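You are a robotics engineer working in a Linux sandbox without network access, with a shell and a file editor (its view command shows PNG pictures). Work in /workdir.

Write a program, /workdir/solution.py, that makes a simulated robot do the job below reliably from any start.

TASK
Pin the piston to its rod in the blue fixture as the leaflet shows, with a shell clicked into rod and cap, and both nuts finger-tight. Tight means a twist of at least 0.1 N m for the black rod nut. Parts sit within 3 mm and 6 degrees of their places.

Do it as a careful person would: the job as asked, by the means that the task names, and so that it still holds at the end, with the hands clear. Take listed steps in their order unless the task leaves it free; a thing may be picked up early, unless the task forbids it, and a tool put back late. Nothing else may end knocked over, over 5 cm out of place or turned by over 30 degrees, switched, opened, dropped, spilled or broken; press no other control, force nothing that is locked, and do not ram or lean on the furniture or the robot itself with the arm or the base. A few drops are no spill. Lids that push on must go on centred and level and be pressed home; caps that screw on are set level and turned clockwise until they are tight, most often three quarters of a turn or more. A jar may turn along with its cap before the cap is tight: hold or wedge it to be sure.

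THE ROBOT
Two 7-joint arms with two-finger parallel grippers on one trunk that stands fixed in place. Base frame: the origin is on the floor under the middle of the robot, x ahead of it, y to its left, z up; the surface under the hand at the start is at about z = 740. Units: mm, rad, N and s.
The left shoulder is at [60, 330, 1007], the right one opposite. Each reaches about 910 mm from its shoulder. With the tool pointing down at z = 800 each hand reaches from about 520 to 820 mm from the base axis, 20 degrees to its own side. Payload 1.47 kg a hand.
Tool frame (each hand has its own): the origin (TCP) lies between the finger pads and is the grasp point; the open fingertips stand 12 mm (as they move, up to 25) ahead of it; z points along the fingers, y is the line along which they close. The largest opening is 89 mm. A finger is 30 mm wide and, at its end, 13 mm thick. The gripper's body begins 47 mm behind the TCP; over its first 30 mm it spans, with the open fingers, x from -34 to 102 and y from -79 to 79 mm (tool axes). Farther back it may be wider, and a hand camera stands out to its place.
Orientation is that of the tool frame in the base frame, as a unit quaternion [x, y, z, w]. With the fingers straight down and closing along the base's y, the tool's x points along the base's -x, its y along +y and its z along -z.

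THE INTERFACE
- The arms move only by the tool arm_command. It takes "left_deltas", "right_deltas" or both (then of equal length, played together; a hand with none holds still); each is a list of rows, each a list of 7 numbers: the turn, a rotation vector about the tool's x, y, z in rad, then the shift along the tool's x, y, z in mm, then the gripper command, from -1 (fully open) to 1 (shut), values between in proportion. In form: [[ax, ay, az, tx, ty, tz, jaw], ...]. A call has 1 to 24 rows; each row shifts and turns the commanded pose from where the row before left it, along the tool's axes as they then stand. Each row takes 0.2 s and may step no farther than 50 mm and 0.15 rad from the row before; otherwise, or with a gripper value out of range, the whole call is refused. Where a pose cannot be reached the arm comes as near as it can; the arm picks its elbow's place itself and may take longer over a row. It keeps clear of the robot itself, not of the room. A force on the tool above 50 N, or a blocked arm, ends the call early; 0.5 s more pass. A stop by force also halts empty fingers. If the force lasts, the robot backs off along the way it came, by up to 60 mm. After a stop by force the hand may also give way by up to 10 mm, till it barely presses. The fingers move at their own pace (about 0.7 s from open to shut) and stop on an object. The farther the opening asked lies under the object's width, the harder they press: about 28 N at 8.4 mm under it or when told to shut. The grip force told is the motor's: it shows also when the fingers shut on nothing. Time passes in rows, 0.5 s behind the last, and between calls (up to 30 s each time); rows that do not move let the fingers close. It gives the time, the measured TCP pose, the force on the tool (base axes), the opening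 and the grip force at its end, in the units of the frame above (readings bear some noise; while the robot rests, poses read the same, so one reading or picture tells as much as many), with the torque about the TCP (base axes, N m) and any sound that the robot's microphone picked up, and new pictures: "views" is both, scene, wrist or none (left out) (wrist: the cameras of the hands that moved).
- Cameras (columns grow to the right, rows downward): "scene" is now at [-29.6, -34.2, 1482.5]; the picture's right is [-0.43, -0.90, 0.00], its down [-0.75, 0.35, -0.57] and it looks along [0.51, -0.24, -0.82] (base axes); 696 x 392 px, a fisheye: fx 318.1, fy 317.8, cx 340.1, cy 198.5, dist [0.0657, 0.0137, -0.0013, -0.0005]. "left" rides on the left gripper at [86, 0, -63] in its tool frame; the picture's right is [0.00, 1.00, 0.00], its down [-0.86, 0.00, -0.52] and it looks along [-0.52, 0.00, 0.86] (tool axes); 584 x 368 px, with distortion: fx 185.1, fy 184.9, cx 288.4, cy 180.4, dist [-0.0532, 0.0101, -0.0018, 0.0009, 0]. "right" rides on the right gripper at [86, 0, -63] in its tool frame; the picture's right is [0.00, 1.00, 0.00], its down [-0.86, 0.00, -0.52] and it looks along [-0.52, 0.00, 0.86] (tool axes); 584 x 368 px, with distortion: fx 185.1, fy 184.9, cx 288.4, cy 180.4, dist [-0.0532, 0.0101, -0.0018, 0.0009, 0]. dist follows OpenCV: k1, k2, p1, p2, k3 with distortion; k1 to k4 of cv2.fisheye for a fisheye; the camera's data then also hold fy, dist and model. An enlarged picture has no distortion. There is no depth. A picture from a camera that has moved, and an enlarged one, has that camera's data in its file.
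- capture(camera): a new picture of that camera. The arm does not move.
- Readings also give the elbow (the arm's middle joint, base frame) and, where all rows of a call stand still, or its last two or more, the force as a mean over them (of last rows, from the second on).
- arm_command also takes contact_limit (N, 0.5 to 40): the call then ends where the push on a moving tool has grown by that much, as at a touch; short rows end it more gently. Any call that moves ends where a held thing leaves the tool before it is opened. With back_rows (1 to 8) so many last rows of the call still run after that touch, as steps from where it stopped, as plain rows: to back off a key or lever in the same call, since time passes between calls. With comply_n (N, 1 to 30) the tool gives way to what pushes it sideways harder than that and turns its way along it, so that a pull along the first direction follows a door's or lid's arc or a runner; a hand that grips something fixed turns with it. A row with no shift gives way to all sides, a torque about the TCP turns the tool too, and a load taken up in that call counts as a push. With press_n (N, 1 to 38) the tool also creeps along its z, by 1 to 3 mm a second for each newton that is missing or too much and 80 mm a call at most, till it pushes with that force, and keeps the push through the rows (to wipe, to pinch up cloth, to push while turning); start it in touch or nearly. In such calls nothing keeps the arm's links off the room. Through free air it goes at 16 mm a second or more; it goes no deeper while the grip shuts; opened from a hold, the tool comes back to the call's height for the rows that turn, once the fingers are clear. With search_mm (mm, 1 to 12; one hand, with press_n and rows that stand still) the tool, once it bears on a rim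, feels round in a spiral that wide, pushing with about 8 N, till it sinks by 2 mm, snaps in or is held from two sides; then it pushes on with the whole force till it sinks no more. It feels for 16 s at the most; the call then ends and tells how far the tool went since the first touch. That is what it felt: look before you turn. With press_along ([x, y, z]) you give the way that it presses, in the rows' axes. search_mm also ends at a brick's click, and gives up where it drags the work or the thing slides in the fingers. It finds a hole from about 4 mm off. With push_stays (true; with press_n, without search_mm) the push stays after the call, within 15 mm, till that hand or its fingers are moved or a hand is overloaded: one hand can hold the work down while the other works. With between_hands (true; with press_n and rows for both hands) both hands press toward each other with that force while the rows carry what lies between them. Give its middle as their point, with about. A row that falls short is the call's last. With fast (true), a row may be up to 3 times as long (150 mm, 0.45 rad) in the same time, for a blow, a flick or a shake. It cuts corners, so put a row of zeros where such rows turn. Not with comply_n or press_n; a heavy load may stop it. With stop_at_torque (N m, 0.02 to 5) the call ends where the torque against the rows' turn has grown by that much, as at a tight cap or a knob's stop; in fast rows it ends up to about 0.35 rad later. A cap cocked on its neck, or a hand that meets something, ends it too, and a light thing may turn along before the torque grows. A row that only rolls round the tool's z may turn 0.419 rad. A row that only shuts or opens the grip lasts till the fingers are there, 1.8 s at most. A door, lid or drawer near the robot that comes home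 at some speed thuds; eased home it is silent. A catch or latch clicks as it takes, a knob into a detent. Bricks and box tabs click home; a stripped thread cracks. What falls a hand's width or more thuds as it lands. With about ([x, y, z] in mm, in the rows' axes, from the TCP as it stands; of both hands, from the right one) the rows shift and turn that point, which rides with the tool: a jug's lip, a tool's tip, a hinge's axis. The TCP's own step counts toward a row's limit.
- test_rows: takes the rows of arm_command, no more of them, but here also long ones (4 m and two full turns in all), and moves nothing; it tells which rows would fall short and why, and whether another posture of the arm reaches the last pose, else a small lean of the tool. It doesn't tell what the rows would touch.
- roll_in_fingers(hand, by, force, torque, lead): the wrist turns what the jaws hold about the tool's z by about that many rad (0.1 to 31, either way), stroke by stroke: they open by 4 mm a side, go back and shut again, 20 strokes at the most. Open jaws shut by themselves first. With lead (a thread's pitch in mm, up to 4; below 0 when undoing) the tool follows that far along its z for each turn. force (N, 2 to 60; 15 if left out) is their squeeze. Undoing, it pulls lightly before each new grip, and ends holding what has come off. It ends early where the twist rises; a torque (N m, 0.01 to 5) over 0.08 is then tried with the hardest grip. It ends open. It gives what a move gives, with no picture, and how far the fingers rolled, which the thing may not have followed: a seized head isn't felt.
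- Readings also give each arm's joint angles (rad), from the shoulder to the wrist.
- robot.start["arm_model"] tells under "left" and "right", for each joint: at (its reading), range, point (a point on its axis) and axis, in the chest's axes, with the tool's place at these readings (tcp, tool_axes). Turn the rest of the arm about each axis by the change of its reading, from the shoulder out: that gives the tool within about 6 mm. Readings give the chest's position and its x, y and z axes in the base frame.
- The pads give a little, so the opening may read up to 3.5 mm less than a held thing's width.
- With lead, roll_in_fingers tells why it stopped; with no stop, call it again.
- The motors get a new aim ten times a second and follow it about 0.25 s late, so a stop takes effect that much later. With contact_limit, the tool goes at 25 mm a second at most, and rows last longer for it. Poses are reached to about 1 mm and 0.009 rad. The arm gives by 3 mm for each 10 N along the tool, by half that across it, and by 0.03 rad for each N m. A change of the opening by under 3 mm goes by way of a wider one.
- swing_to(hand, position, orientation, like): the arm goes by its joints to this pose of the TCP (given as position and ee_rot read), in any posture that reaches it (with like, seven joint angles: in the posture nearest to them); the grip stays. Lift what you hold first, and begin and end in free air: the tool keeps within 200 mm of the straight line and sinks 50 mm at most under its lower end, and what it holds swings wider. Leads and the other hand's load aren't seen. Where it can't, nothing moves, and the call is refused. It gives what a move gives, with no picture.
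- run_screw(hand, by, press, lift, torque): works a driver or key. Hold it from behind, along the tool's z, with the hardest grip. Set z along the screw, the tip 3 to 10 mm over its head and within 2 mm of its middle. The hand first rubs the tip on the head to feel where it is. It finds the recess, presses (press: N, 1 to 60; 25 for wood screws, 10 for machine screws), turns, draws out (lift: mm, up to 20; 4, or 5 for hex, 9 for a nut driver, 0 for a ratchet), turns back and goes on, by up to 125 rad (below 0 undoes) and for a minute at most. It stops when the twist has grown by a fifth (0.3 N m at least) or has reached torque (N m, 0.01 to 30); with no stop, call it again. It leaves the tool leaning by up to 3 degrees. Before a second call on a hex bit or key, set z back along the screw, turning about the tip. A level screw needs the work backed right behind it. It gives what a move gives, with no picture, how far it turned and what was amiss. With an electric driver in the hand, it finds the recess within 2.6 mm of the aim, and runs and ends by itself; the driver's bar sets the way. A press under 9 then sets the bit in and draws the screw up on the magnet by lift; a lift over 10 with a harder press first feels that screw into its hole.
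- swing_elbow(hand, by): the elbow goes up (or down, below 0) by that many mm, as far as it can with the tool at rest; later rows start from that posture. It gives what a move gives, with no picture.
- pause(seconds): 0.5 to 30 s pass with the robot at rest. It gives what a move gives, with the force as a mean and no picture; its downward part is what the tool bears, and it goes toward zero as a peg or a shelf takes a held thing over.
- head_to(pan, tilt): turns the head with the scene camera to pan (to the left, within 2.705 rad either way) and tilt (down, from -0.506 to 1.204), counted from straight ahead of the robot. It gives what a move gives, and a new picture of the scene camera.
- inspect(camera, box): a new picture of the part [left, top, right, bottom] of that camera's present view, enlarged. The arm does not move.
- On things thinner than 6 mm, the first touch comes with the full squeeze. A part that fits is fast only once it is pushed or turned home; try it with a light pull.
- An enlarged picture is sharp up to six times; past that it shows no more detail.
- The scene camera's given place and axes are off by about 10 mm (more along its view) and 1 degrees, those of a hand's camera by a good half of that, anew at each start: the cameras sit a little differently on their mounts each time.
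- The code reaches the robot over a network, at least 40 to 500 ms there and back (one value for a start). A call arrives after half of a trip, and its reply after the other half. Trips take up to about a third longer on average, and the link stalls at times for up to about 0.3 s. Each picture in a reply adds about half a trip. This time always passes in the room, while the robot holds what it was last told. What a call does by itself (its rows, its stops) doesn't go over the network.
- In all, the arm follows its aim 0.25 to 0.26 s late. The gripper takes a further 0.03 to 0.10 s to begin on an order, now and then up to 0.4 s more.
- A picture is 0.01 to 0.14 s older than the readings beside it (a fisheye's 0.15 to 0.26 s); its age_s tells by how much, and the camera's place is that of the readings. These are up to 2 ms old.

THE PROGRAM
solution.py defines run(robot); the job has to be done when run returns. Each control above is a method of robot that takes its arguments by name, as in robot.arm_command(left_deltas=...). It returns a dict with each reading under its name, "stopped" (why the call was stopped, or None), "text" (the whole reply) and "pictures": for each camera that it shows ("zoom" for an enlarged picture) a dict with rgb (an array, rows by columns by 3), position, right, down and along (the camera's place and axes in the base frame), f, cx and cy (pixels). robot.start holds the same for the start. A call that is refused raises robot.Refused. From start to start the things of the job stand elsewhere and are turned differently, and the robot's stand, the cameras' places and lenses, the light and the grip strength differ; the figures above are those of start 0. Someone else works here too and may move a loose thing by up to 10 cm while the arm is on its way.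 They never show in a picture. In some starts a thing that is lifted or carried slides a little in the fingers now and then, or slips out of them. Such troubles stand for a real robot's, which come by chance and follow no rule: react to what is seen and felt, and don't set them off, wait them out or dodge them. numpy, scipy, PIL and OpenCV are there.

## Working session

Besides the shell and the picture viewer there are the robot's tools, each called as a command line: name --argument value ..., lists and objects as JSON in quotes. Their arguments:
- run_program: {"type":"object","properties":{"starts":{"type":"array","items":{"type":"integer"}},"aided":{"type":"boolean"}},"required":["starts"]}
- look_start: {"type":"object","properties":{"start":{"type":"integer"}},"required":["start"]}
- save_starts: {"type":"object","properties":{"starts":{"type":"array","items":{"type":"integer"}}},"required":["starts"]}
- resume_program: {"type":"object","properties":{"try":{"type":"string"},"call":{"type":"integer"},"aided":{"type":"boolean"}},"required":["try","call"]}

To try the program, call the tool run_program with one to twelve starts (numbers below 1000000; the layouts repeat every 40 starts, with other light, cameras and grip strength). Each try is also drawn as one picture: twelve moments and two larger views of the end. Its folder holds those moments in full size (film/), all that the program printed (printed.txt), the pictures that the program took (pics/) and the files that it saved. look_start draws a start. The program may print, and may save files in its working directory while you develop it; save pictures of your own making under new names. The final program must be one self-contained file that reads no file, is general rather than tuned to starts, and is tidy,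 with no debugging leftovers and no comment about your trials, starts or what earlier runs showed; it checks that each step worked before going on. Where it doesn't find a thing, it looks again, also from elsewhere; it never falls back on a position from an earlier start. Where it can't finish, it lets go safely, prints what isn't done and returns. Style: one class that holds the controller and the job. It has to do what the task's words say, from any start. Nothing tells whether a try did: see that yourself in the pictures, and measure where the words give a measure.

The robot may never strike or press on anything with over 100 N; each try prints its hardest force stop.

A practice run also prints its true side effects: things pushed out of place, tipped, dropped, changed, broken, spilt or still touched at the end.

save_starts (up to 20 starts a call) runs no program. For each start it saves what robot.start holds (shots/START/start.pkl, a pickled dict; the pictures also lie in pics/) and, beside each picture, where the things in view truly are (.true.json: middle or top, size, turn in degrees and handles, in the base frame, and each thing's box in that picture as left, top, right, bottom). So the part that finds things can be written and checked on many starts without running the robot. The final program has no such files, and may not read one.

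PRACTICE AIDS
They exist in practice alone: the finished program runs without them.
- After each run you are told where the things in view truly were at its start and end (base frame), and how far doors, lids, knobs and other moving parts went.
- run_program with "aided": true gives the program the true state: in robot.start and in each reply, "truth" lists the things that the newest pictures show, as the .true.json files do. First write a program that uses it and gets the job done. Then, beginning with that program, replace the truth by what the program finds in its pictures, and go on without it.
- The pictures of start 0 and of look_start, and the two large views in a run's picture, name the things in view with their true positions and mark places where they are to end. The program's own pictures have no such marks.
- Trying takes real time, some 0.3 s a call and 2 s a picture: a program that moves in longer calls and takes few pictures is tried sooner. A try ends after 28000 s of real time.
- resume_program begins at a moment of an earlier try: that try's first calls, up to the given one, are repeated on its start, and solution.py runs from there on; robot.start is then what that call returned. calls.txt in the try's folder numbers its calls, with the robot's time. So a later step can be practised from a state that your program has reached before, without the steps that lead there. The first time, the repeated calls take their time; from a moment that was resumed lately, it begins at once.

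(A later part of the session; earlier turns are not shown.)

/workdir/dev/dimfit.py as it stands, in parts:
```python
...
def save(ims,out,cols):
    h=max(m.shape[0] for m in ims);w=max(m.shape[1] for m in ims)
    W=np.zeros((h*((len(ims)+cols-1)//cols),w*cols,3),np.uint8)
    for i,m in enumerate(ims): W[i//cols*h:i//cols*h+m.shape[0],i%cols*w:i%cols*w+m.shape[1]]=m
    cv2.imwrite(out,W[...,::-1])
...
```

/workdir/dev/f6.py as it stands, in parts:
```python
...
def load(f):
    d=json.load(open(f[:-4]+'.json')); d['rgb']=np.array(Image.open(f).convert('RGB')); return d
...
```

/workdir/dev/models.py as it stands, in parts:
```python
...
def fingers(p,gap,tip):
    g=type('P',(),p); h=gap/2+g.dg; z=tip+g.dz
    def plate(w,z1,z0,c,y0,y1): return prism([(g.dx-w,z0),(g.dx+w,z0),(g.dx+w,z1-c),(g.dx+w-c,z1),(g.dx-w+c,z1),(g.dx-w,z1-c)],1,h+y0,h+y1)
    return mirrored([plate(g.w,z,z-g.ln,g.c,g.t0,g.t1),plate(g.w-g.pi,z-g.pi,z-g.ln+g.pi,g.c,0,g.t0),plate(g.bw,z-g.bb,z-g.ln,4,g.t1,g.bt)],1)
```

View /tmp/m2.png

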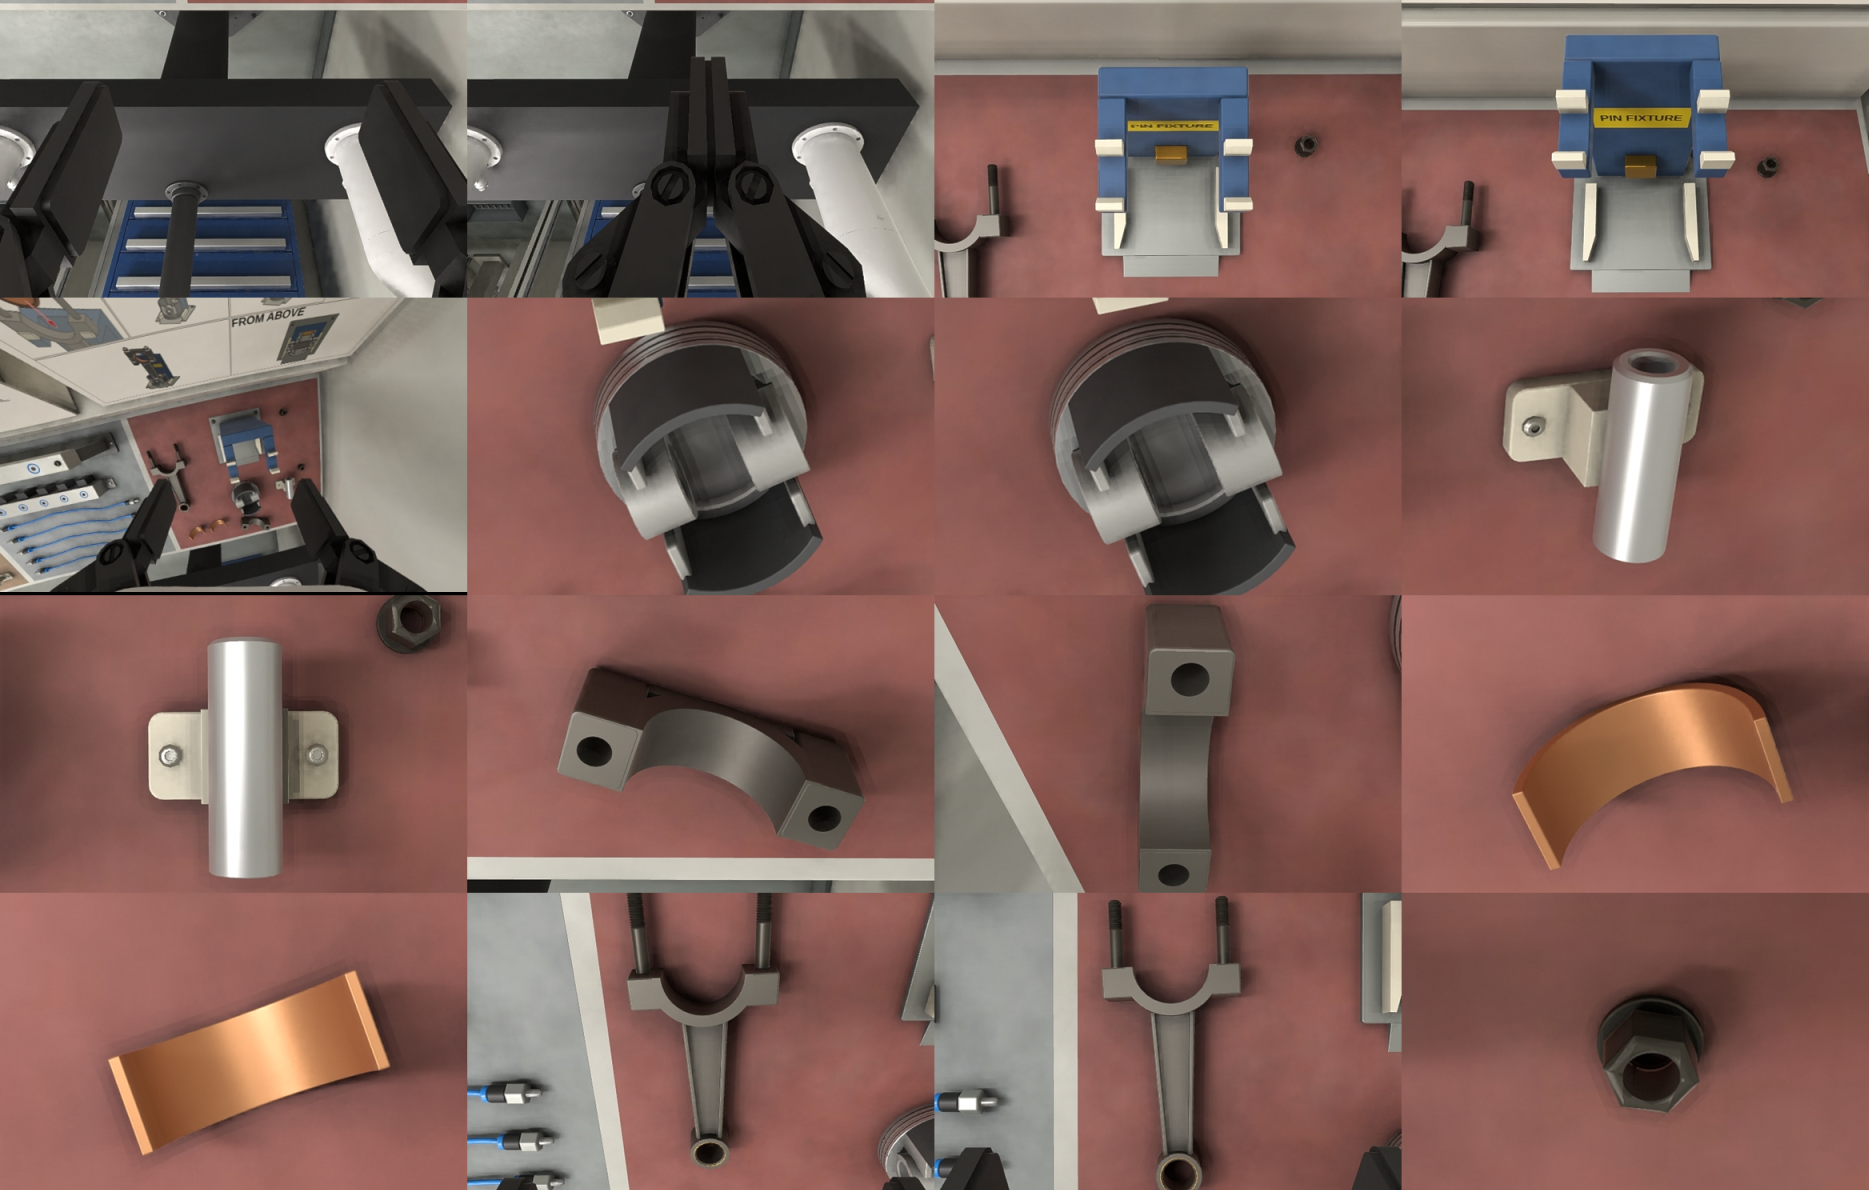

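```bash
cd /workdir && python3 - <<'E'
import pickle,numpy as np
d=pickle.load(open('shots/0/start.pkl','rb'))
print(d.keys()); print(d['arm_model']['right']); print({k:(v if k!='rgb' else v.shape) for k,v in d['pictures']['right'].items()});print({k:(v if k!='rgb' else v.shape) for k,v in d['pictures']['scene'].items()})
d=pickle.load(open('shots/7/start.pkl','rb')); print(d['arm_model']['right'])
E
head -20 runs/007_start17/calls.txt | cut -c1-260; ls runs/007_start17 runs/007_start17/film
python3 - <<'E'
import pickle,sys
sys.path.insert(0,'/workdir/dev')
from dimfit import *
L=pickle.load(open('/workdir/runs/007_start17/log.pkl','rb'))
idx=[12,13,14,16,17,19]
save([np.clip(L[i]['pic']['rgb']*1.6,0,255).astype(np.uint8) for i in idx],'/tmp/m2.png',3)
E
```

```text
dict_keys(['stopped', 'text', 'time', 'left_position', 'left_ee_rot', 'left_force', 'left_torque', 'left_finger_gap', 'left_gripper_force', 'left_joint angles', 'left_elbow', 'right_position', 'right_ee_rot', 'right_force', 'right_torque', 'right_finger_gap', 'right_gripper_force', 'right_joint angles', 'right_elbow', 'chest position', 'chest axes', 'head pan, tilt', 'pictures', 'arm_model'])
{'at': [-1.15227, -1.07163, 0.5791, 2.33996, 0.51191, 1.76697, 2.40122], 'range': [[-3.05433, 3.05433], [-2.02458, 2.05949], [-3.05433, 3.05433], [-0.05236, 3.15905], [-3.05433, 3.05433], [-1.65806, 3.10669], [-3.05433, 3.05433]], 'point': [[60.0, -330.0, 0.0], [60.0, -330.0, 0.0], [-44.5, -95.0, 140.3], [-9.7, -102.5, 178.9], [254.2, -292.1, 311.9], [254.2, -292.1, 311.9], [310.4, -343.3, 214.9]], 'axis': [[0.0, 0.0, 1.0], [0.9137, 0.4063, 0.0], [-0.3567, 0.8022, 0.4787], [0.6583, 0.5795, -0.4804], [0.7244, -0.6613, 0.1949], [0.6742, 0.7385, 0.0001], [0.0001, 0.0001, -1.0]], 'slides': [False, False, False, False, False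, False, False], 'tcp': [310.4, -343.3, 65.1], 'tool_axes': [[-1.0, -0.0004, -0.0001], [-0.0004, 1.0, 0.0001], [0.0001, 0.0001, -1.0]]}
{'position': array([ 224.3, -342.4, 1134.1]), 'right': array([3.e-04, 1.e+00, 8.e-04]), 'down': array([ 8.551e-01, -6.000e-04,  5.185e-01]), 'along': array([ 5.185e-01,  5.000e-04, -8.551e-01]), 'f': 185.1, 'cx': 288.4, 'cy': 180.4, 'fy': 184.9, 'dist': array([-0.0532,  0.0101, -0.0018,  0.0009,  0.    ]), 'model': 'radial', 'age_s': 0.033, 'rgb': (368, 584, 3)}
{'position': array([ -29.6,  -34.2, 1482.5]), 'right': array([-0.4274, -0.904 ,  0.    ]), 'down': array([-0.7455,  0.3525, -0.5656]), 'along': array([ 0.5113, -0.2418, -0.8247]), 'f': 318.1, 'cx': 340.1, 'cy': 198.5, 'fy': 317.8, 'dist': array([ 0.0657,  0.0137, -0.0013, -0.0005]), 'model': 'fisheye', 'age_s': 0.205, 'rgb': (392, 696, 3)}
{'at': [-1.0643, -0.57788, 0.59812, 2.14117, 0.31346, 1.49837, 2.57227], 'range': [[-3.05433, 3.05433], [-2.02458, 2.05949], [-3.05433, 3.05433], [-0.05236, 3.15905], [-3.05433, 3.05433], [-1.65806, 3.10669], [-3.05433, 3.05433]], 'point': [[60.0, -330.0, 0.0], [60.0, -330.0, 0.0], [-17.6, -190.0, 245.4], [25.9, -207.5, 269.1], [331.0, -374.4, 317.9], [331.0, -374.4, 317.9], [395.0, -415.3, 220.9]], 'axis': [[0.0, 0.0, 1.0], [0.8745, 0.485, 0.0], [-0.2649, 0.4777, 0.8377], [0.494, 0.8133, -0.3075], [0.8401, -0.5376, -0.0724], [0.539, 0.8423, -0.0001], [0.0, -0.0001, -1.0]], 'slides': [False, False, False, False, False, False, False], 'tcp': [395.0, -415.4, 71.1], 'tool_axes': [[-1.0, -0.0001, 0.0], [-0.0001, 1.0, -0.0001], [0.0, -0.0001, -1.0]]}
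1 2.1 s arm_command
2 4.0 s arm_command
3 8.0 s swing_to
4 13.6 s swing_to
5 15.1 s arm_command
6 16.9 s arm_command
7 17.3 s inspect
8 17.8 s inspect
9 20.1 s arm_command
10 20.4 s inspect
11 20.9 s inspect
12 23.4 s arm_command
13 23.7 s inspect
14 24.2 s inspect
15 26.5 s arm_command
16 26.8 s inspect
17 27.3 s inspect
18 29.6 s arm_command
19 29.9 s inspect
20 30.4 s inspect
runs/007_start17:
calls.txt
film
film.png
log.pkl
pics
printed.txt
solution.py

runs/007_start17/film:
00_0s.png
01_20s.png
02_39s.png
03_50s.png
04_70s.png
05_88s.png
06_106s.png
07_126s.png
08_157s.png
09_179s.png
10_212s.png
11_244s.png
```

View /tmp/m2.png

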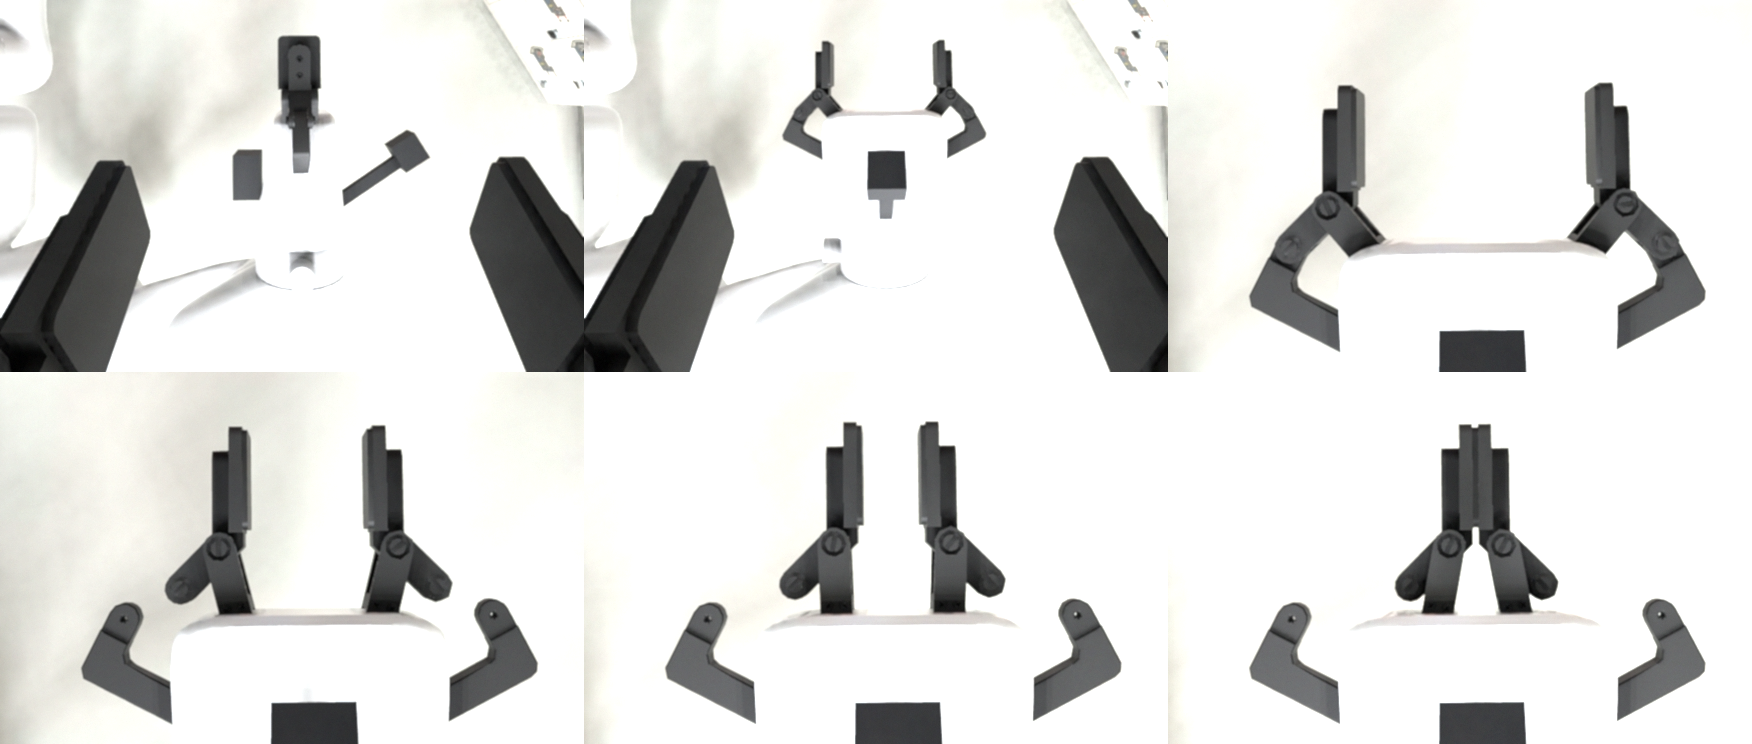

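```bash
mkdir -p /workdir/src && cd /workdir && cat > src/a_geometry.py <<'E'
"""Pins the piston to its rod in the blue fixture, clicks in both shells, fits the cap and tightens the nuts.

The right arm does the work. Its camera is calibrated on the fixture and on its own fingers, parts are located by
fitting the edges of their models to enlarged pictures, and every grip and way is checked against a box model of
the bench. Poses are 4 x 4 matrices; lengths are in mm.
"""
from functools import lru_cache
from types import SimpleNamespace as Record

import cv2
import numpy as np
from numpy.linalg import inv, norm
from scipy.spatial.transform import Rotation

X, Y, Z = 0, 1, 2


# ---------------------------------------------------------------- poses

def frame(position=(0, 0, 0), axes=np.eye(3)):
    pose = np.eye(4)
    pose[:3, :3], pose[:3, 3] = axes, position
    return pose


def shift(x=0, y=0, z=0):
    return frame((x, y, z))


def twist(step):
    return frame(step[:3], Rotation.from_rotvec(step[3:]).as_matrix())


def untwist(pose):
    return np.r_[pose[:3, 3], Rotation.from_matrix(pose[:3, :3]).as_rotvec()]


def turn(axis, degrees):
    return twist(np.eye(6)[3 + axis] * np.radians(degrees))


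def apply(pose, points):
    return np.asarray(points, float) @ pose[:3, :3].T + pose[:3, 3]


def offset(a, b):
    """Distance in mm and angle in degrees between two poses."""
    step = untwist(inv(a) @ b)
    return norm(step[:3]), np.degrees(norm(step[3:]))


def hand_axes(azimuth, tilt):
    """Tool pointing down with its camera toward the azimuth, then tilted to point that way."""
    return turn(Z, azimuth) @ turn(Y, -tilt) @ turn(X, 180)


def densify(ways, step, angle=0.12):
    """Fills ways (count x corners x 4 x 4) with poses no farther apart than step and angle."""
    poses = [ways[:, 0]]
    for a, b in zip(ways.swapaxes(0, 1)[:-1], ways.swapaxes(0, 1)[1:]):
        slide = b[:, :3, 3] - a[:, :3, 3]
        spin = Rotation.from_matrix(a[:, :3, :3].swapaxes(1, 2) @ b[:, :3, :3]).as_rotvec()
        count = int(max(norm(slide, axis=1).max() / step, norm(spin, axis=1).max() / angle)) + 1
        for share in np.arange(1, count + 1) / count:
            pose = a.copy()
            pose[:, :3, :3] = a[:, :3, :3] @ Rotation.from_rotvec(share * spin).as_matrix()
            pose[:, :3, 3] += share * slide
            poses.append(pose)
    return np.stack(poses, 1)


# ---------------------------------------------------------------- boxes, for keeping clear of things

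def block(x0, x1, y0, y1, z0, z1, pose=np.eye(4), margin=0):
    low, high = np.array([x0, y0, z0], float), np.array([x1, y1, z1], float)
    return pose @ frame((low + high) / 2), abs(high - low) / 2 + margin


def block_pair(x0, x1, y0, y1, z0, z1, margin=0):
    return [block(x0, x1, side * y0, side * y1, z0, z1, margin=margin) for side in (1, -1)]


def blocks(items):
    return Record(pose=np.array([pose for pose, _ in items]), half=np.array([half for _, half in items]))


def gather(placed):
    """One set of boxes from (boxes, pose) pairs."""
    return Record(pose=np.concatenate([pose @ boxes.pose for boxes, pose in placed]),
                  half=np.concatenate([boxes.half for boxes, _ in placed]))


def point_distance(points, boxes):
    """Distance of every point (... x 3) from every box (last axis of the result)."""
    axes = boxes.pose[:, :3, :3]
    local = points @ axes.transpose(1, 0, 2).reshape(3, -1) - (boxes.pose[:, None, :3, 3] @ axes).ravel()
    beyond = np.maximum(abs(local) - boxes.half.ravel(), 0).reshape(*points.shape[:-1], -1, 3)
    return np.sqrt(np.einsum('...i,...i', beyond, beyond))


def separation(pose_a, half_a, pose_b, half_b):
    """Widest gap between paired boxes along any separating axis; negative where they overlap."""
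    axes_a = pose_a[:, :3, :3].swapaxes(1, 2)
    rotation = axes_a @ pose_b[:, :3, :3]
    centre = (axes_a @ (pose_b[:, :3, 3] - pose_a[:, :3, 3])[..., None])
    own, other = np.broadcast_to(np.eye(3), rotation.shape), rotation.swapaxes(1, 2)
    axes = np.concatenate([own, other, np.cross(own[:, :, None], other[:, None]).reshape(-1, 9, 3)], 1)
    length = norm(axes, axis=2)
    gaps = (abs(axes @ centre) - abs(axes) @ half_a[..., None] - abs(axes @ rotation) @ half_b[..., None])[..., 0]
    return np.where(length > 1e-3, gaps / np.maximum(length, 1e-3), -np.inf).max(1)


def clearance(poses, moving, fixed, far=20.0):
    """Least gap (up to far) between the moving boxes, put at each of the poses, and the fixed ones."""
    flat = poses.reshape(-1, 4, 4)
    least = np.full(len(flat), far)
    for first in range(0, len(flat), 500):
        placed = flat[first:first + 500, None] @ moving.pose
        reach = norm(moving.half, axis=1)[:, None] + far
        which, a, b = np.nonzero(point_distance(placed[..., :3, 3], fixed) < reach)
        gaps = separation(placed[which, a], moving.half[a], fixed.pose[b], fixed.half[b])
        np.minimum.at(least, first + which, gaps)
    return least.reshape(poses.shape[:-2])


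# ---------------------------------------------------------------- meshes, for finding things in pictures

def loft(rings, closed=False):
    """Skin over equally long rings of points; open ends get lids."""
    rings = np.asarray(rings, float)
    count, size = rings.shape[:2]
    faces = []
    for i in range(count if closed else count - 1):
        for j in range(size):
            a, b = i * size + j, i * size + (j + 1) % size
            c, d = (i + 1) % count * size + (j + 1) % size, (i + 1) % count * size + j
            faces += [(a, b, c), (a, c, d)]
    if not closed:
        last = (count - 1) * size
        for j in range(1, size - 1):
            faces += [(0, j + 1, j), (last, last + j, last + j + 1)]
    points, faces = rings.reshape(-1, 3), np.array(faces)
    return points, faces if np.linalg.det(points[faces]).sum() > 0 else faces[:, ::-1]


def prism(outline, axis, low, high):
    return loft([np.insert(np.array(outline, float), axis, level, axis=1) for level in (low, high)])


def cuboid(x0, x1, y0, y1, z0, z1):
    return prism([(x0, y0), (x1, y0), (x1, y1), (x0, y1)], Z, z0, z1)


def lathe(profile, axis, centre=(0, 0), arc=None, count=24):
    """A closed (radius, height) profile turned about an axis."""
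    radius, height = np.array(profile, float).T
    angles = np.linspace(*np.radians(arc), count + 1) if arc else np.arange(count) * 2 * np.pi / count
    return loft([np.insert(np.outer(radius, (np.cos(a), np.sin(a))) + centre, axis, height, axis=1)
                 for a in angles], closed=not arc)


def tube(inner, outer, low, high, axis, centre=(0, 0), arc=None, count=24):
    return lathe([(inner, low), (outer, low), (outer, high), (inner, high)], axis, centre, arc, count)


def post(profile, centre=(0, 0), count=16):
    """An upright solid with the given (radius, height) sections."""
    angles = np.arange(count) * 2 * np.pi / count
    circle = np.c_[np.cos(angles), np.sin(angles)]
    return loft([np.insert(radius * circle + centre, Z, height, axis=1) for radius, height in profile])


def band(pairs, half_width):
    """A solid between pairs of (y, z) points, reaching half_width to both sides along x."""
    return loft([[(-half_width, *a), (half_width, *a), (half_width, *b), (-half_width, *b)] for a, b in pairs])


def mirrored(pieces, axis):
    flip = np.where(np.arange(3) == axis, -1.0, 1.0)
    return pieces + [(points * flip, faces[:, ::-1]) for points, faces in pieces]


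def mesh(pieces):
    """Joins pieces and lists their edges, each with the two faces that meet in it."""
    starts = np.cumsum([0] + [len(points) for points, _ in pieces])
    points = np.concatenate([points for points, _ in pieces])
    faces = np.concatenate([faces + start for (_, faces), start in zip(pieces, starts)])
    normals = np.cross(points[faces[:, 1]] - points[faces[:, 0]], points[faces[:, 2]] - points[faces[:, 0]])
    normals /= np.maximum(norm(normals, axis=1), 1e-9)[:, None]
    sides = np.concatenate([faces[:, [0, 1]], faces[:, [1, 2]], faces[:, [2, 0]]])
    order = np.argsort(sides.min(1) * len(points) + sides.max(1), kind='stable')
    edges, meeting = sides[order][::2], (order % len(faces)).reshape(-1, 2)
    bend = (normals[meeting[:, 0]] * normals[meeting[:, 1]]).sum(1)
    keep = bend < 0.9999
    return Record(points=points, faces=faces, normals=normals, edges=edges[keep], meeting=meeting[keep],
                  sharp=bend[keep] < 0.8, level=(normals * points[faces[:, 0]]).sum(1))


def hidden(shape, eye, points):
    """Which of the points the shape hides from the eye."""
    corners = shape.points[shape.faces[shape.normals @ eye > shape.level + 1e-3]] - eye
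    sides = np.cross(corners[:, [1, 2, 0]], corners[:, [2, 0, 1]])
    sides /= np.minimum((sides[:, 0] * corners[:, 0]).sum(1), -1e-6)[:, None, None]
    rays = (points - eye).T.astype(np.float32)
    a, b, c = (sides[:, i].astype(np.float32) @ rays for i in range(3))
    return ((np.minimum(np.minimum(a, b), c) > 0) & (a + b + c > 1 + 0.4 / norm(rays, axis=0))).any(0)


def outline(shape, pose, eye, step, screens=()):
    """Points and directions along the edges that the eye sees past the screens, which are (shape, pose) pairs."""
    local_eye = apply(inv(pose), eye)
    first, second = (shape.normals @ local_eye > shape.level)[shape.meeting].T
    edges = shape.edges[(first != second) | (shape.sharp & first)]
    start = shape.points[edges[:, 0]]
    span = shape.points[edges[:, 1]] - start
    length = norm(span, axis=1)
    count = (length / step + np.arange(len(edges)) * 0.618 % 1).astype(int)
    which = np.repeat(np.arange(len(edges)), count)
    share = (np.arange(len(which)) - (np.cumsum(count) - count)[which] + 0.5) / count[which]
    points = apply(pose, start[which] + share[:, None] * span[which])
    directions = span[which] / length[which, None] @ pose[:3, :3].T
    for screen, place in [(shape, pose), *screens]:
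        back = inv(place)
        seen = ~hidden(screen, apply(back, eye), apply(back, points))
        points, directions = points[seen], directions[seen]
    return points, directions
E
cat > src/b_models.py <<'E'


# ---------------------------------------------------------------- the hand

CAMERA = frame((86, 0, -63), np.array([[0, 1, 0], [-0.8551, 0, -0.5185], [-0.5185, 0, 0.8551]]).T)
WIDEST = 89.0


def fingertip(gap):
    """How far the fingertips stand ahead of the TCP at this opening."""
    return np.sqrt(54.7 ** 2 - (gap / 2 - 9.5) ** 2) - 30.7


@lru_cache(maxsize=None)
def hand_boxes(gap):
    y, tip = gap / 2, fingertip(gap)
    return blocks([
        *block_pair(-15, 15, y, y + 6.6, tip - 42, tip),
        *block_pair(-8.5, 8.5, y + 6, y + 13, tip - 42, tip - 8, margin=0.3),
        *block_pair(-15, 15, y + 3, y + 19, tip - 47, tip - 37, margin=1),
        *block_pair(-15, 15, y + 3, y + 28, tip - 64, tip - 47, margin=2),
        *block_pair(-8, 8, 52, 79, -85, -38, margin=4),
        block(-22, 22, -54, 54, -75, -45, margin=4), block(-36, 36, -54, 54, -150, -75, margin=4),
        block(-57, -30, -16, 16, -122, -80, margin=4),
        block(-14, 14, -16, 16, -28, 2, frame((83.5, 0, -70)) @ turn(Y, -38), margin=5),
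        block(-6, 6, -6, 6, -70, 0, frame((88, 0, -88)) @ turn(Y, 54), margin=4)])


@lru_cache(maxsize=64)
def finger_shapes(gap):
    """The finger plates, to be seen, and all of the hand that can hide things from its camera."""
    y, tip = gap / 2, fingertip(gap)

    def plate(half, end, corner, y0, y1):
        return prism([(-half, tip - 41.5), (half, tip - 41.5), (half, end - corner), (half - corner, end),
                      (corner - half, end), (-half, end - corner)], Y, y + y0, y + y1)

    plates = mirrored([plate(15, tip, 1.5, 1.3, 6.6), plate(14.3, tip - 0.7, 1.5, 0, 1.3),
                       plate(8.5, tip - 8, 4, 6.6, 13)], Y)
    links = mirrored([cuboid(-16, 16, y + 1, y + 30, tip - 66, tip - 35), cuboid(-9, 9, 50, 80, -85, -37)], Y)
    links.append(cuboid(-24, 24, -56, 56, -80, -43))
    around = mirrored([cuboid(-15.6, 15.6, y - 0.2, y + 7.2, tip - 42, tip + 0.6),
                       cuboid(-9, 9, y + 6, y + 13.6, tip - 42, tip - 7.5)], Y)
    return Record(plates=mesh(plates), links=mesh(links), whole=mesh(around + links))


# ---------------------------------------------------------------- the bench, in the fixture's frame
# Its origin lies on the table under the assembled rod; x runs along the pin, toward the upright.

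TABLE = 740.0
MAT = (-283, 112, -204, 235)
HOLDER = shift(-138.5, -100.5)
PISTON_SEAT, PIN_SEAT, ROD_SEAT = shift(z=3), shift(z=31), shift(z=153)
STUD_SPREAD, STUD_LENGTH, CAP_HEIGHT = 32.0, 41.5, 26.5

FIXTURE = Record(
    shape=mesh([
        *mirrored([cuboid(-14.9, 41.7, 24, 37.7, 126.6, 135),
                   *mirrored([prism([(10.3, 135), (15.2, 135), (15.2, 143.8), (12.8, 143.8), (10.3, 137.8)],
                                    Y, 24.4, 37.9)], X),
                   prism([(-34.4, 42), (-14.6, 36.5), (31.8, 36.5), (31.8, 46.4), (-34.4, 46.4)], Z, 3.3, 12.7)], Y),
        cuboid(-39.7, 73.6, -58.2, 58.2, 0, 3.3), prism([(-58.8, 0), (-39.7, 0), (-39.7, 3.3)], Y, -40.4, 40.4),
        cuboid(41.7, 57.2, -37.7, 37.7, 3.3, 135), cuboid(31.4, 41.7, -11.9, 11.9, 23.6, 41.8),
        cuboid(41.6, 41.7, -30.3, 30.3, 79.1, 99.7)]),
    boxes=blocks([block(-59, 74, -58.5, 58.5, 0, 3.3), block(41.7, 57.5, -38, 38, 0, 135),
                  block(31, 42, -12, 12, 23, 45), *block_pair(-15, 42, 24, 38, 126.5, 135),
                  *block_pair(-15.3, 15.3, 24, 38, 135, 144), *block_pair(-35, 32, 36.5, 46.5, 0, 12.7)]))

PIN_HOLDER = Record(
    shape=mesh([cuboid(-12, 12, -26, 26, 0, 5), cuboid(-12, 12, -9.5, 9.5, 5, 24.7)]),
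    boxes=blocks([block(-12, 12, -26, 26, 0, 8), block(-12, 12, -10.5, 10.5, 0, 24.7)]))

SURROUNDINGS = blocks([
    block(-295, 400, -400, 900, -100, 0),                                  # table
    block(-900, 600, -400, -245, -100, 900),                               # side wall
    block(123, 400, -400, 900, 0, 85),                                     # ledge
    block(0, 100, -400, 900, -20, 500, shift(130, 0, 85) @ turn(Y, 35)),   # leaflets
    block(43, 125, 278, 900, 0, 118), block(-55, -5, 316, 900, 0, 50),     # next station
    block(-290, -45, 276, 900, 0, 16)])


# ---------------------------------------------------------------- the parts
# In each part's frame x runs along its bore (the nut's runs along z) and z points up as it stands in the fixture;
# cap and shell are drawn hollow side up.

def grips(closing, width, centre, tilts, depths, cost=0.0, name=''):
    """Grips that close along an axis on a centre, tilted about that axis, with the tips so deep past the centre."""
    found = []
    for tilt in tilts:
        for rank, depth in enumerate(depths):
            for side in (0, 180):
                pose = (frame(centre) @ closing @ hand_axes(0, tilt) @ turn(Z, side)
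                        @ shift(z=depth - fingertip(width)))
                found.append(Record(pose=pose, width=width, opening=min(WIDEST, width + 11.0),
                                    cost=cost + 0.4 * rank, name=name))
    return found


def part_kind(pieces, boxes, rests, offered, symmetry=(0, 180)):
    """A kind of part, with those of the offered grips for which the hand stays clear of the part itself."""
    boxes = blocks(boxes)
    fitting = [grip for grip in offered
               if clearance(grip.pose @ np.array([shift(z=-back) for back in (0, 20, 40)]),
                            hand_boxes(grip.opening), boxes).min() > 1]
    shape = mesh(pieces)
    low, high = shape.points.min(0), shape.points.max(0)
    return Record(shape=shape, boxes=boxes, grips=fitting, symmetry=np.array([turn(Z, a) for a in symmetry]),
                  rests=[shift(z=-apply(rest, shape.points)[:, Z].min()) @ rest for rest in rests],
                  middle=(low + high) / 2, size=norm(high - low))


ALONG_X, ALONG_Y = turn(Z, 90), np.eye(4)
UPRIGHT, ON_FACE, OVERTURNED = np.eye(4), turn(Y, 90), turn(Y, 180)
ALL_ROUND = range(-180, 180, 10)


def piston_kind():
    crown = lathe([(0.1, 0), (36, 0), (36, 16), (28.8, 16), (28.8, 11.6), (0.1, 11.6)], Z, count=36)
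    skirts = mirrored([tube(32.2, 36, 16, 49.5, Z, arc=(48.4, 131.6), count=10)], Y)
    bosses = mirrored([tube(9.5, 14.5, 11, 30, X, (0, 27.7)),
                       *mirrored([cuboid(19.6, 23.5, 11, 26, 11.6, 43.3)], Y)], X)
    boxes = [block(-36, 36, -9.7, 9.7, 0, 16, turn(Z, a)) for a in range(0, 180, 30)]
    boxes += [block(-24, 24, -36, 36, 16, 49.5), block(-30.5, 30.5, -14.5, 14.5, 16, 42.5)]
    offered = grips(ALONG_Y, 72, (0, 0, 34), ALL_ROUND, (13, 9), name='skirts')
    for angle in (-30, 30):
        offered += grips(turn(Z, angle), 72, (0, 0, 34), (-20, 0, 20), (18,), cost=1.5)
    for angle in (-60, 60, 90):
        offered += grips(turn(Z, angle), 72, (0, 0, 8), (0,), (1,), cost=2.5)
    for grip in offered:
        grip.opening = 87.0
    return part_kind([crown, *skirts, *bosses], boxes, [UPRIGHT], offered)


def rod_kind():
    def arc(radius, angle):
        return radius * np.cos(angle), -radius * np.sin(angle)

    corner = np.arcsin(18 / 29)
    pairs = [((22, 0), (40, 0)), (arc(22, corner / 3), (40, -18)), (arc(22, corner * 2 / 3), (31, -18))]
    pairs += [(arc(22, a), arc(29, a)) for a in np.linspace(corner, np.pi / 2, 6)]
    pairs += [((-a[0], a[1]), (-b[0], b[1])) for a, b in pairs[-2::-1]]
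    stud = post([(3.6, 0), (3.6, STUD_LENGTH - 1), (2.6, STUD_LENGTH)], (0, STUD_SPREAD), 12)
    pieces = [band(pairs, 10), tube(9.35, 13.5, -9.5, 9.5, X, (0, -122), count=20), *mirrored([stud], Y),
              prism([(-13, -23), (13, -23), (8.1, -116), (-8.1, -116)], X, -6.7, 6.7)]
    boxes = [*block_pair(-10, 10, 22, 40, -18, 0), block(-10, 10, -22, 22, -29, -21),
             block(-6.7, 6.7, -12.7, 12.7, -109, -29), block(-9.5, 9.5, -13.5, 13.5, -135.5, -108.5),
             *block_pair(-4, 4, 28, 36, 0, STUD_LENGTH)]
    offered = grips(ALONG_Y, 80, (0, 0, -9), [s * t for t in range(40, 145, 5) for s in (1, -1)], (8, 4, 1),
                    name='ends')
    offered += grips(ALONG_Y, 23, (0, 0, -52), [s * t for t in range(30, 160, 10) for s in (1, -1)], (8, 4, 0),
                     cost=0.5)
    return part_kind(pieces, boxes, [ON_FACE], offered)


def cap_kind():
    bore = [(22 * np.cos(a), -22 * np.sin(a)) for a in np.linspace(0, np.pi, 17)]
    pairs = [((y, z), (y, -29 if abs(y) < 21.9 else -CAP_HEIGHT)) for y, z in [(40, 0), *bore, (-40, 0)]]
    holes = [post([(4.4, z - 0.05), (4.4, z + 0.05)], (0, STUD_SPREAD)) for z in (0, -CAP_HEIGHT)]
    boxes = [*block_pair(-10, 10, 22, 40, -CAP_HEIGHT, 0), block(-10, 10, -22, 22, -29, -21)]
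    offered = grips(ALONG_Y, 80, (0, 0, -14), ALL_ROUND, (8, 4, 1), name='ends')
    offered += grips(ALONG_X, 20, (0, 0, -20), (-20, 0, 20), (7, 2), cost=0.5)
    offered += grips(ALONG_X, 20, (0, 0, -20), (160, 180, 200), (10, 5), name='faces')
    return part_kind([band(pairs, 10), *mirrored(holes, Y)], boxes, [UPRIGHT, ON_FACE, OVERTURNED], offered)


def shell_kind():
    offered = grips(ALONG_X, 17, (0, 0, -20.4), (0,), (0,), name='edges')
    offered += grips(ALONG_X, 17, (0, 0, -15), (-30, -15, 15, 30), (1,), cost=1)
    offered += grips(ALONG_Y, 43, (0, 0, -3), range(-180, 180, 15), (7, 3), cost=2.5)
    return part_kind([tube(19.7, 21.7, -8.5, 8.5, X, arc=(181, 359), count=20)],
                     [block(-8.5, 8.5, -21.7, 21.7, -21.7, 0)], [UPRIGHT, ON_FACE, OVERTURNED], offered)


def pin_kind():
    body = lathe([(5.8, -28), (7.8, -28), (9, -26.8), (9, 26.8), (7.8, 28), (5.8, 28)], X)
    offered = grips(ALONG_Y, 18, (0, 0, 0), (-30, 0, 30), (7, 2, -1), cost=1)
    for tilt in range(10, 65, 5):
        for x, cost in ((-29, 0), (-32, 0.7), (-35, 1.4)):
            offered += grips(ALONG_Y, 18, (x, 0, 0), (tilt,), (9, 5, 2), cost, name='end')
    return part_kind([body], [block(-28, 28, -9, 9, -9, 9)], [UPRIGHT], offered)


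def nut_kind():
    pieces = [post([(8.5, 0), (8.5, 2.2)], count=20), post([(7.5, 2.2), (7.5, 10.5)], count=6),
              post([(4.3, 10.45), (4.3, 10.55)]), post([(4.3, -0.05), (4.3, 0.05)])]
    offered = grips(ALONG_Y, 13, (0, 0, 4.5), (0,), (0,), name='flats')
    offered += grips(ALONG_Y, 13, (0, 0, 7), (-30, -15, 15, 30), (0,), cost=1)
    return part_kind(pieces, [block(-8.5, 8.5, -8.5, 8.5, 0, 2.2), block(-7.5, 7.5, -7, 7, 0, 10.5)],
                     [UPRIGHT, OVERTURNED], offered, symmetry=range(0, 360, 60))
E
cat > src/c_vision.py <<'E'


# ---------------------------------------------------------------- pictures

def given_pose(picture):
    axes = np.array([picture['right'], picture['down'], picture['along']]).T
    return frame(picture['position'], Rotation.from_matrix(axes).as_matrix())


def make_view(picture, correction, gap):
    """A picture of the hand's camera, with the corrected camera pose and channels that ignore the exposure."""
    light = np.log(cv2.GaussianBlur(picture['rgb'].astype(np.float32), (0, 0), 0.8) + 20)
    channels = np.dstack([light.mean(2), 2 * (light[..., 0] - light[..., 1]), 2 * (light[..., 1] - light[..., 2])])
    given = given_pose(picture)
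    return Record(rgb=picture['rgb'], channels=channels, f=picture['f'], centre=(picture['cx'], picture['cy']),
                  bend=picture.get('dist'), given=given, camera=given @ correction, tool=given @ inv(CAMERA),
                  gap=round(gap, 1), ridges={})


def project(view, points):
    local = apply(inv(view.camera), points)
    flat = local[..., :2] / np.maximum(local[..., 2:], 1e-3)
    if view.bend is not None:
        square = np.minimum((flat ** 2).sum(-1, keepdims=True), 9)
        flat = flat * (1 + view.bend[0] * square + view.bend[1] * square ** 2)
    return flat * view.f + view.centre


def inside(view, pixels, border=4):
    return ((pixels > border) & (pixels < np.array(view.rgb.shape[1::-1]) - 1 - border)).all(-1)


def sample(image, pixels, how=cv2.INTER_LINEAR):
    pixels = pixels.astype(np.float32)
    return cv2.remap(image, pixels[..., 0], pixels[..., 1], how, borderMode=cv2.BORDER_REPLICATE)


def magnification(view, point):
    """Pixels for each mm at that point."""
    return view.f / max(apply(inv(view.camera), point)[Z], 20)


def expected_edges(view, shape, pose, step, screens):
    """Where the shape's edges should show: their points, pixels and normals in the picture."""
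    points, directions = outline(shape, pose, view.camera[:3, 3], step, screens)
    pixels = project(view, points)
    along = project(view, points + 0.1 * directions) - pixels
    normals = along[:, ::-1] * (-1, 1) / np.maximum(norm(along, axis=1), 1e-9)[:, None]
    keep = inside(view, pixels)
    return points[keep], pixels[keep], normals[keep]


def nearest_edges(view, pixels, normals, reach):
    """For each expected edge: how far along its normal the likeliest real one lies, and how strong that is."""
    steps = np.arange(-int(reach) - 3, int(reach) + 4)
    across = pixels[:, None] + steps[:, None] * normals[:, None]
    along = normals[:, None, ::-1] * (1.5, -1.5)
    profile = sum(sample(view.channels, across + side * along, cv2.INTER_CUBIC) for side in (-1, 0, 1)) / 3
    slope = norm(profile[:, 2:] - profile[:, :-2], axis=2) / 2
    before, here, after = slope[:, :-2], slope[:, 1:-1], slope[:, 2:]
    peak = (here >= before) & (here > after) & (here > 0.012)
    place = np.where(peak, steps[2:-2] + 0.5 * (before - after) / np.minimum(before - 2 * here + after, -1e-9), 0)
    merit = peak * np.minimum(here, 0.1) ** 0.7 * np.exp(-2 * (place / reach) ** 2)
    best = np.arange(len(pixels)), merit.argmax(1)
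    return place[best], here[best] * peak[best]


def ridge_maps(view, shrink):
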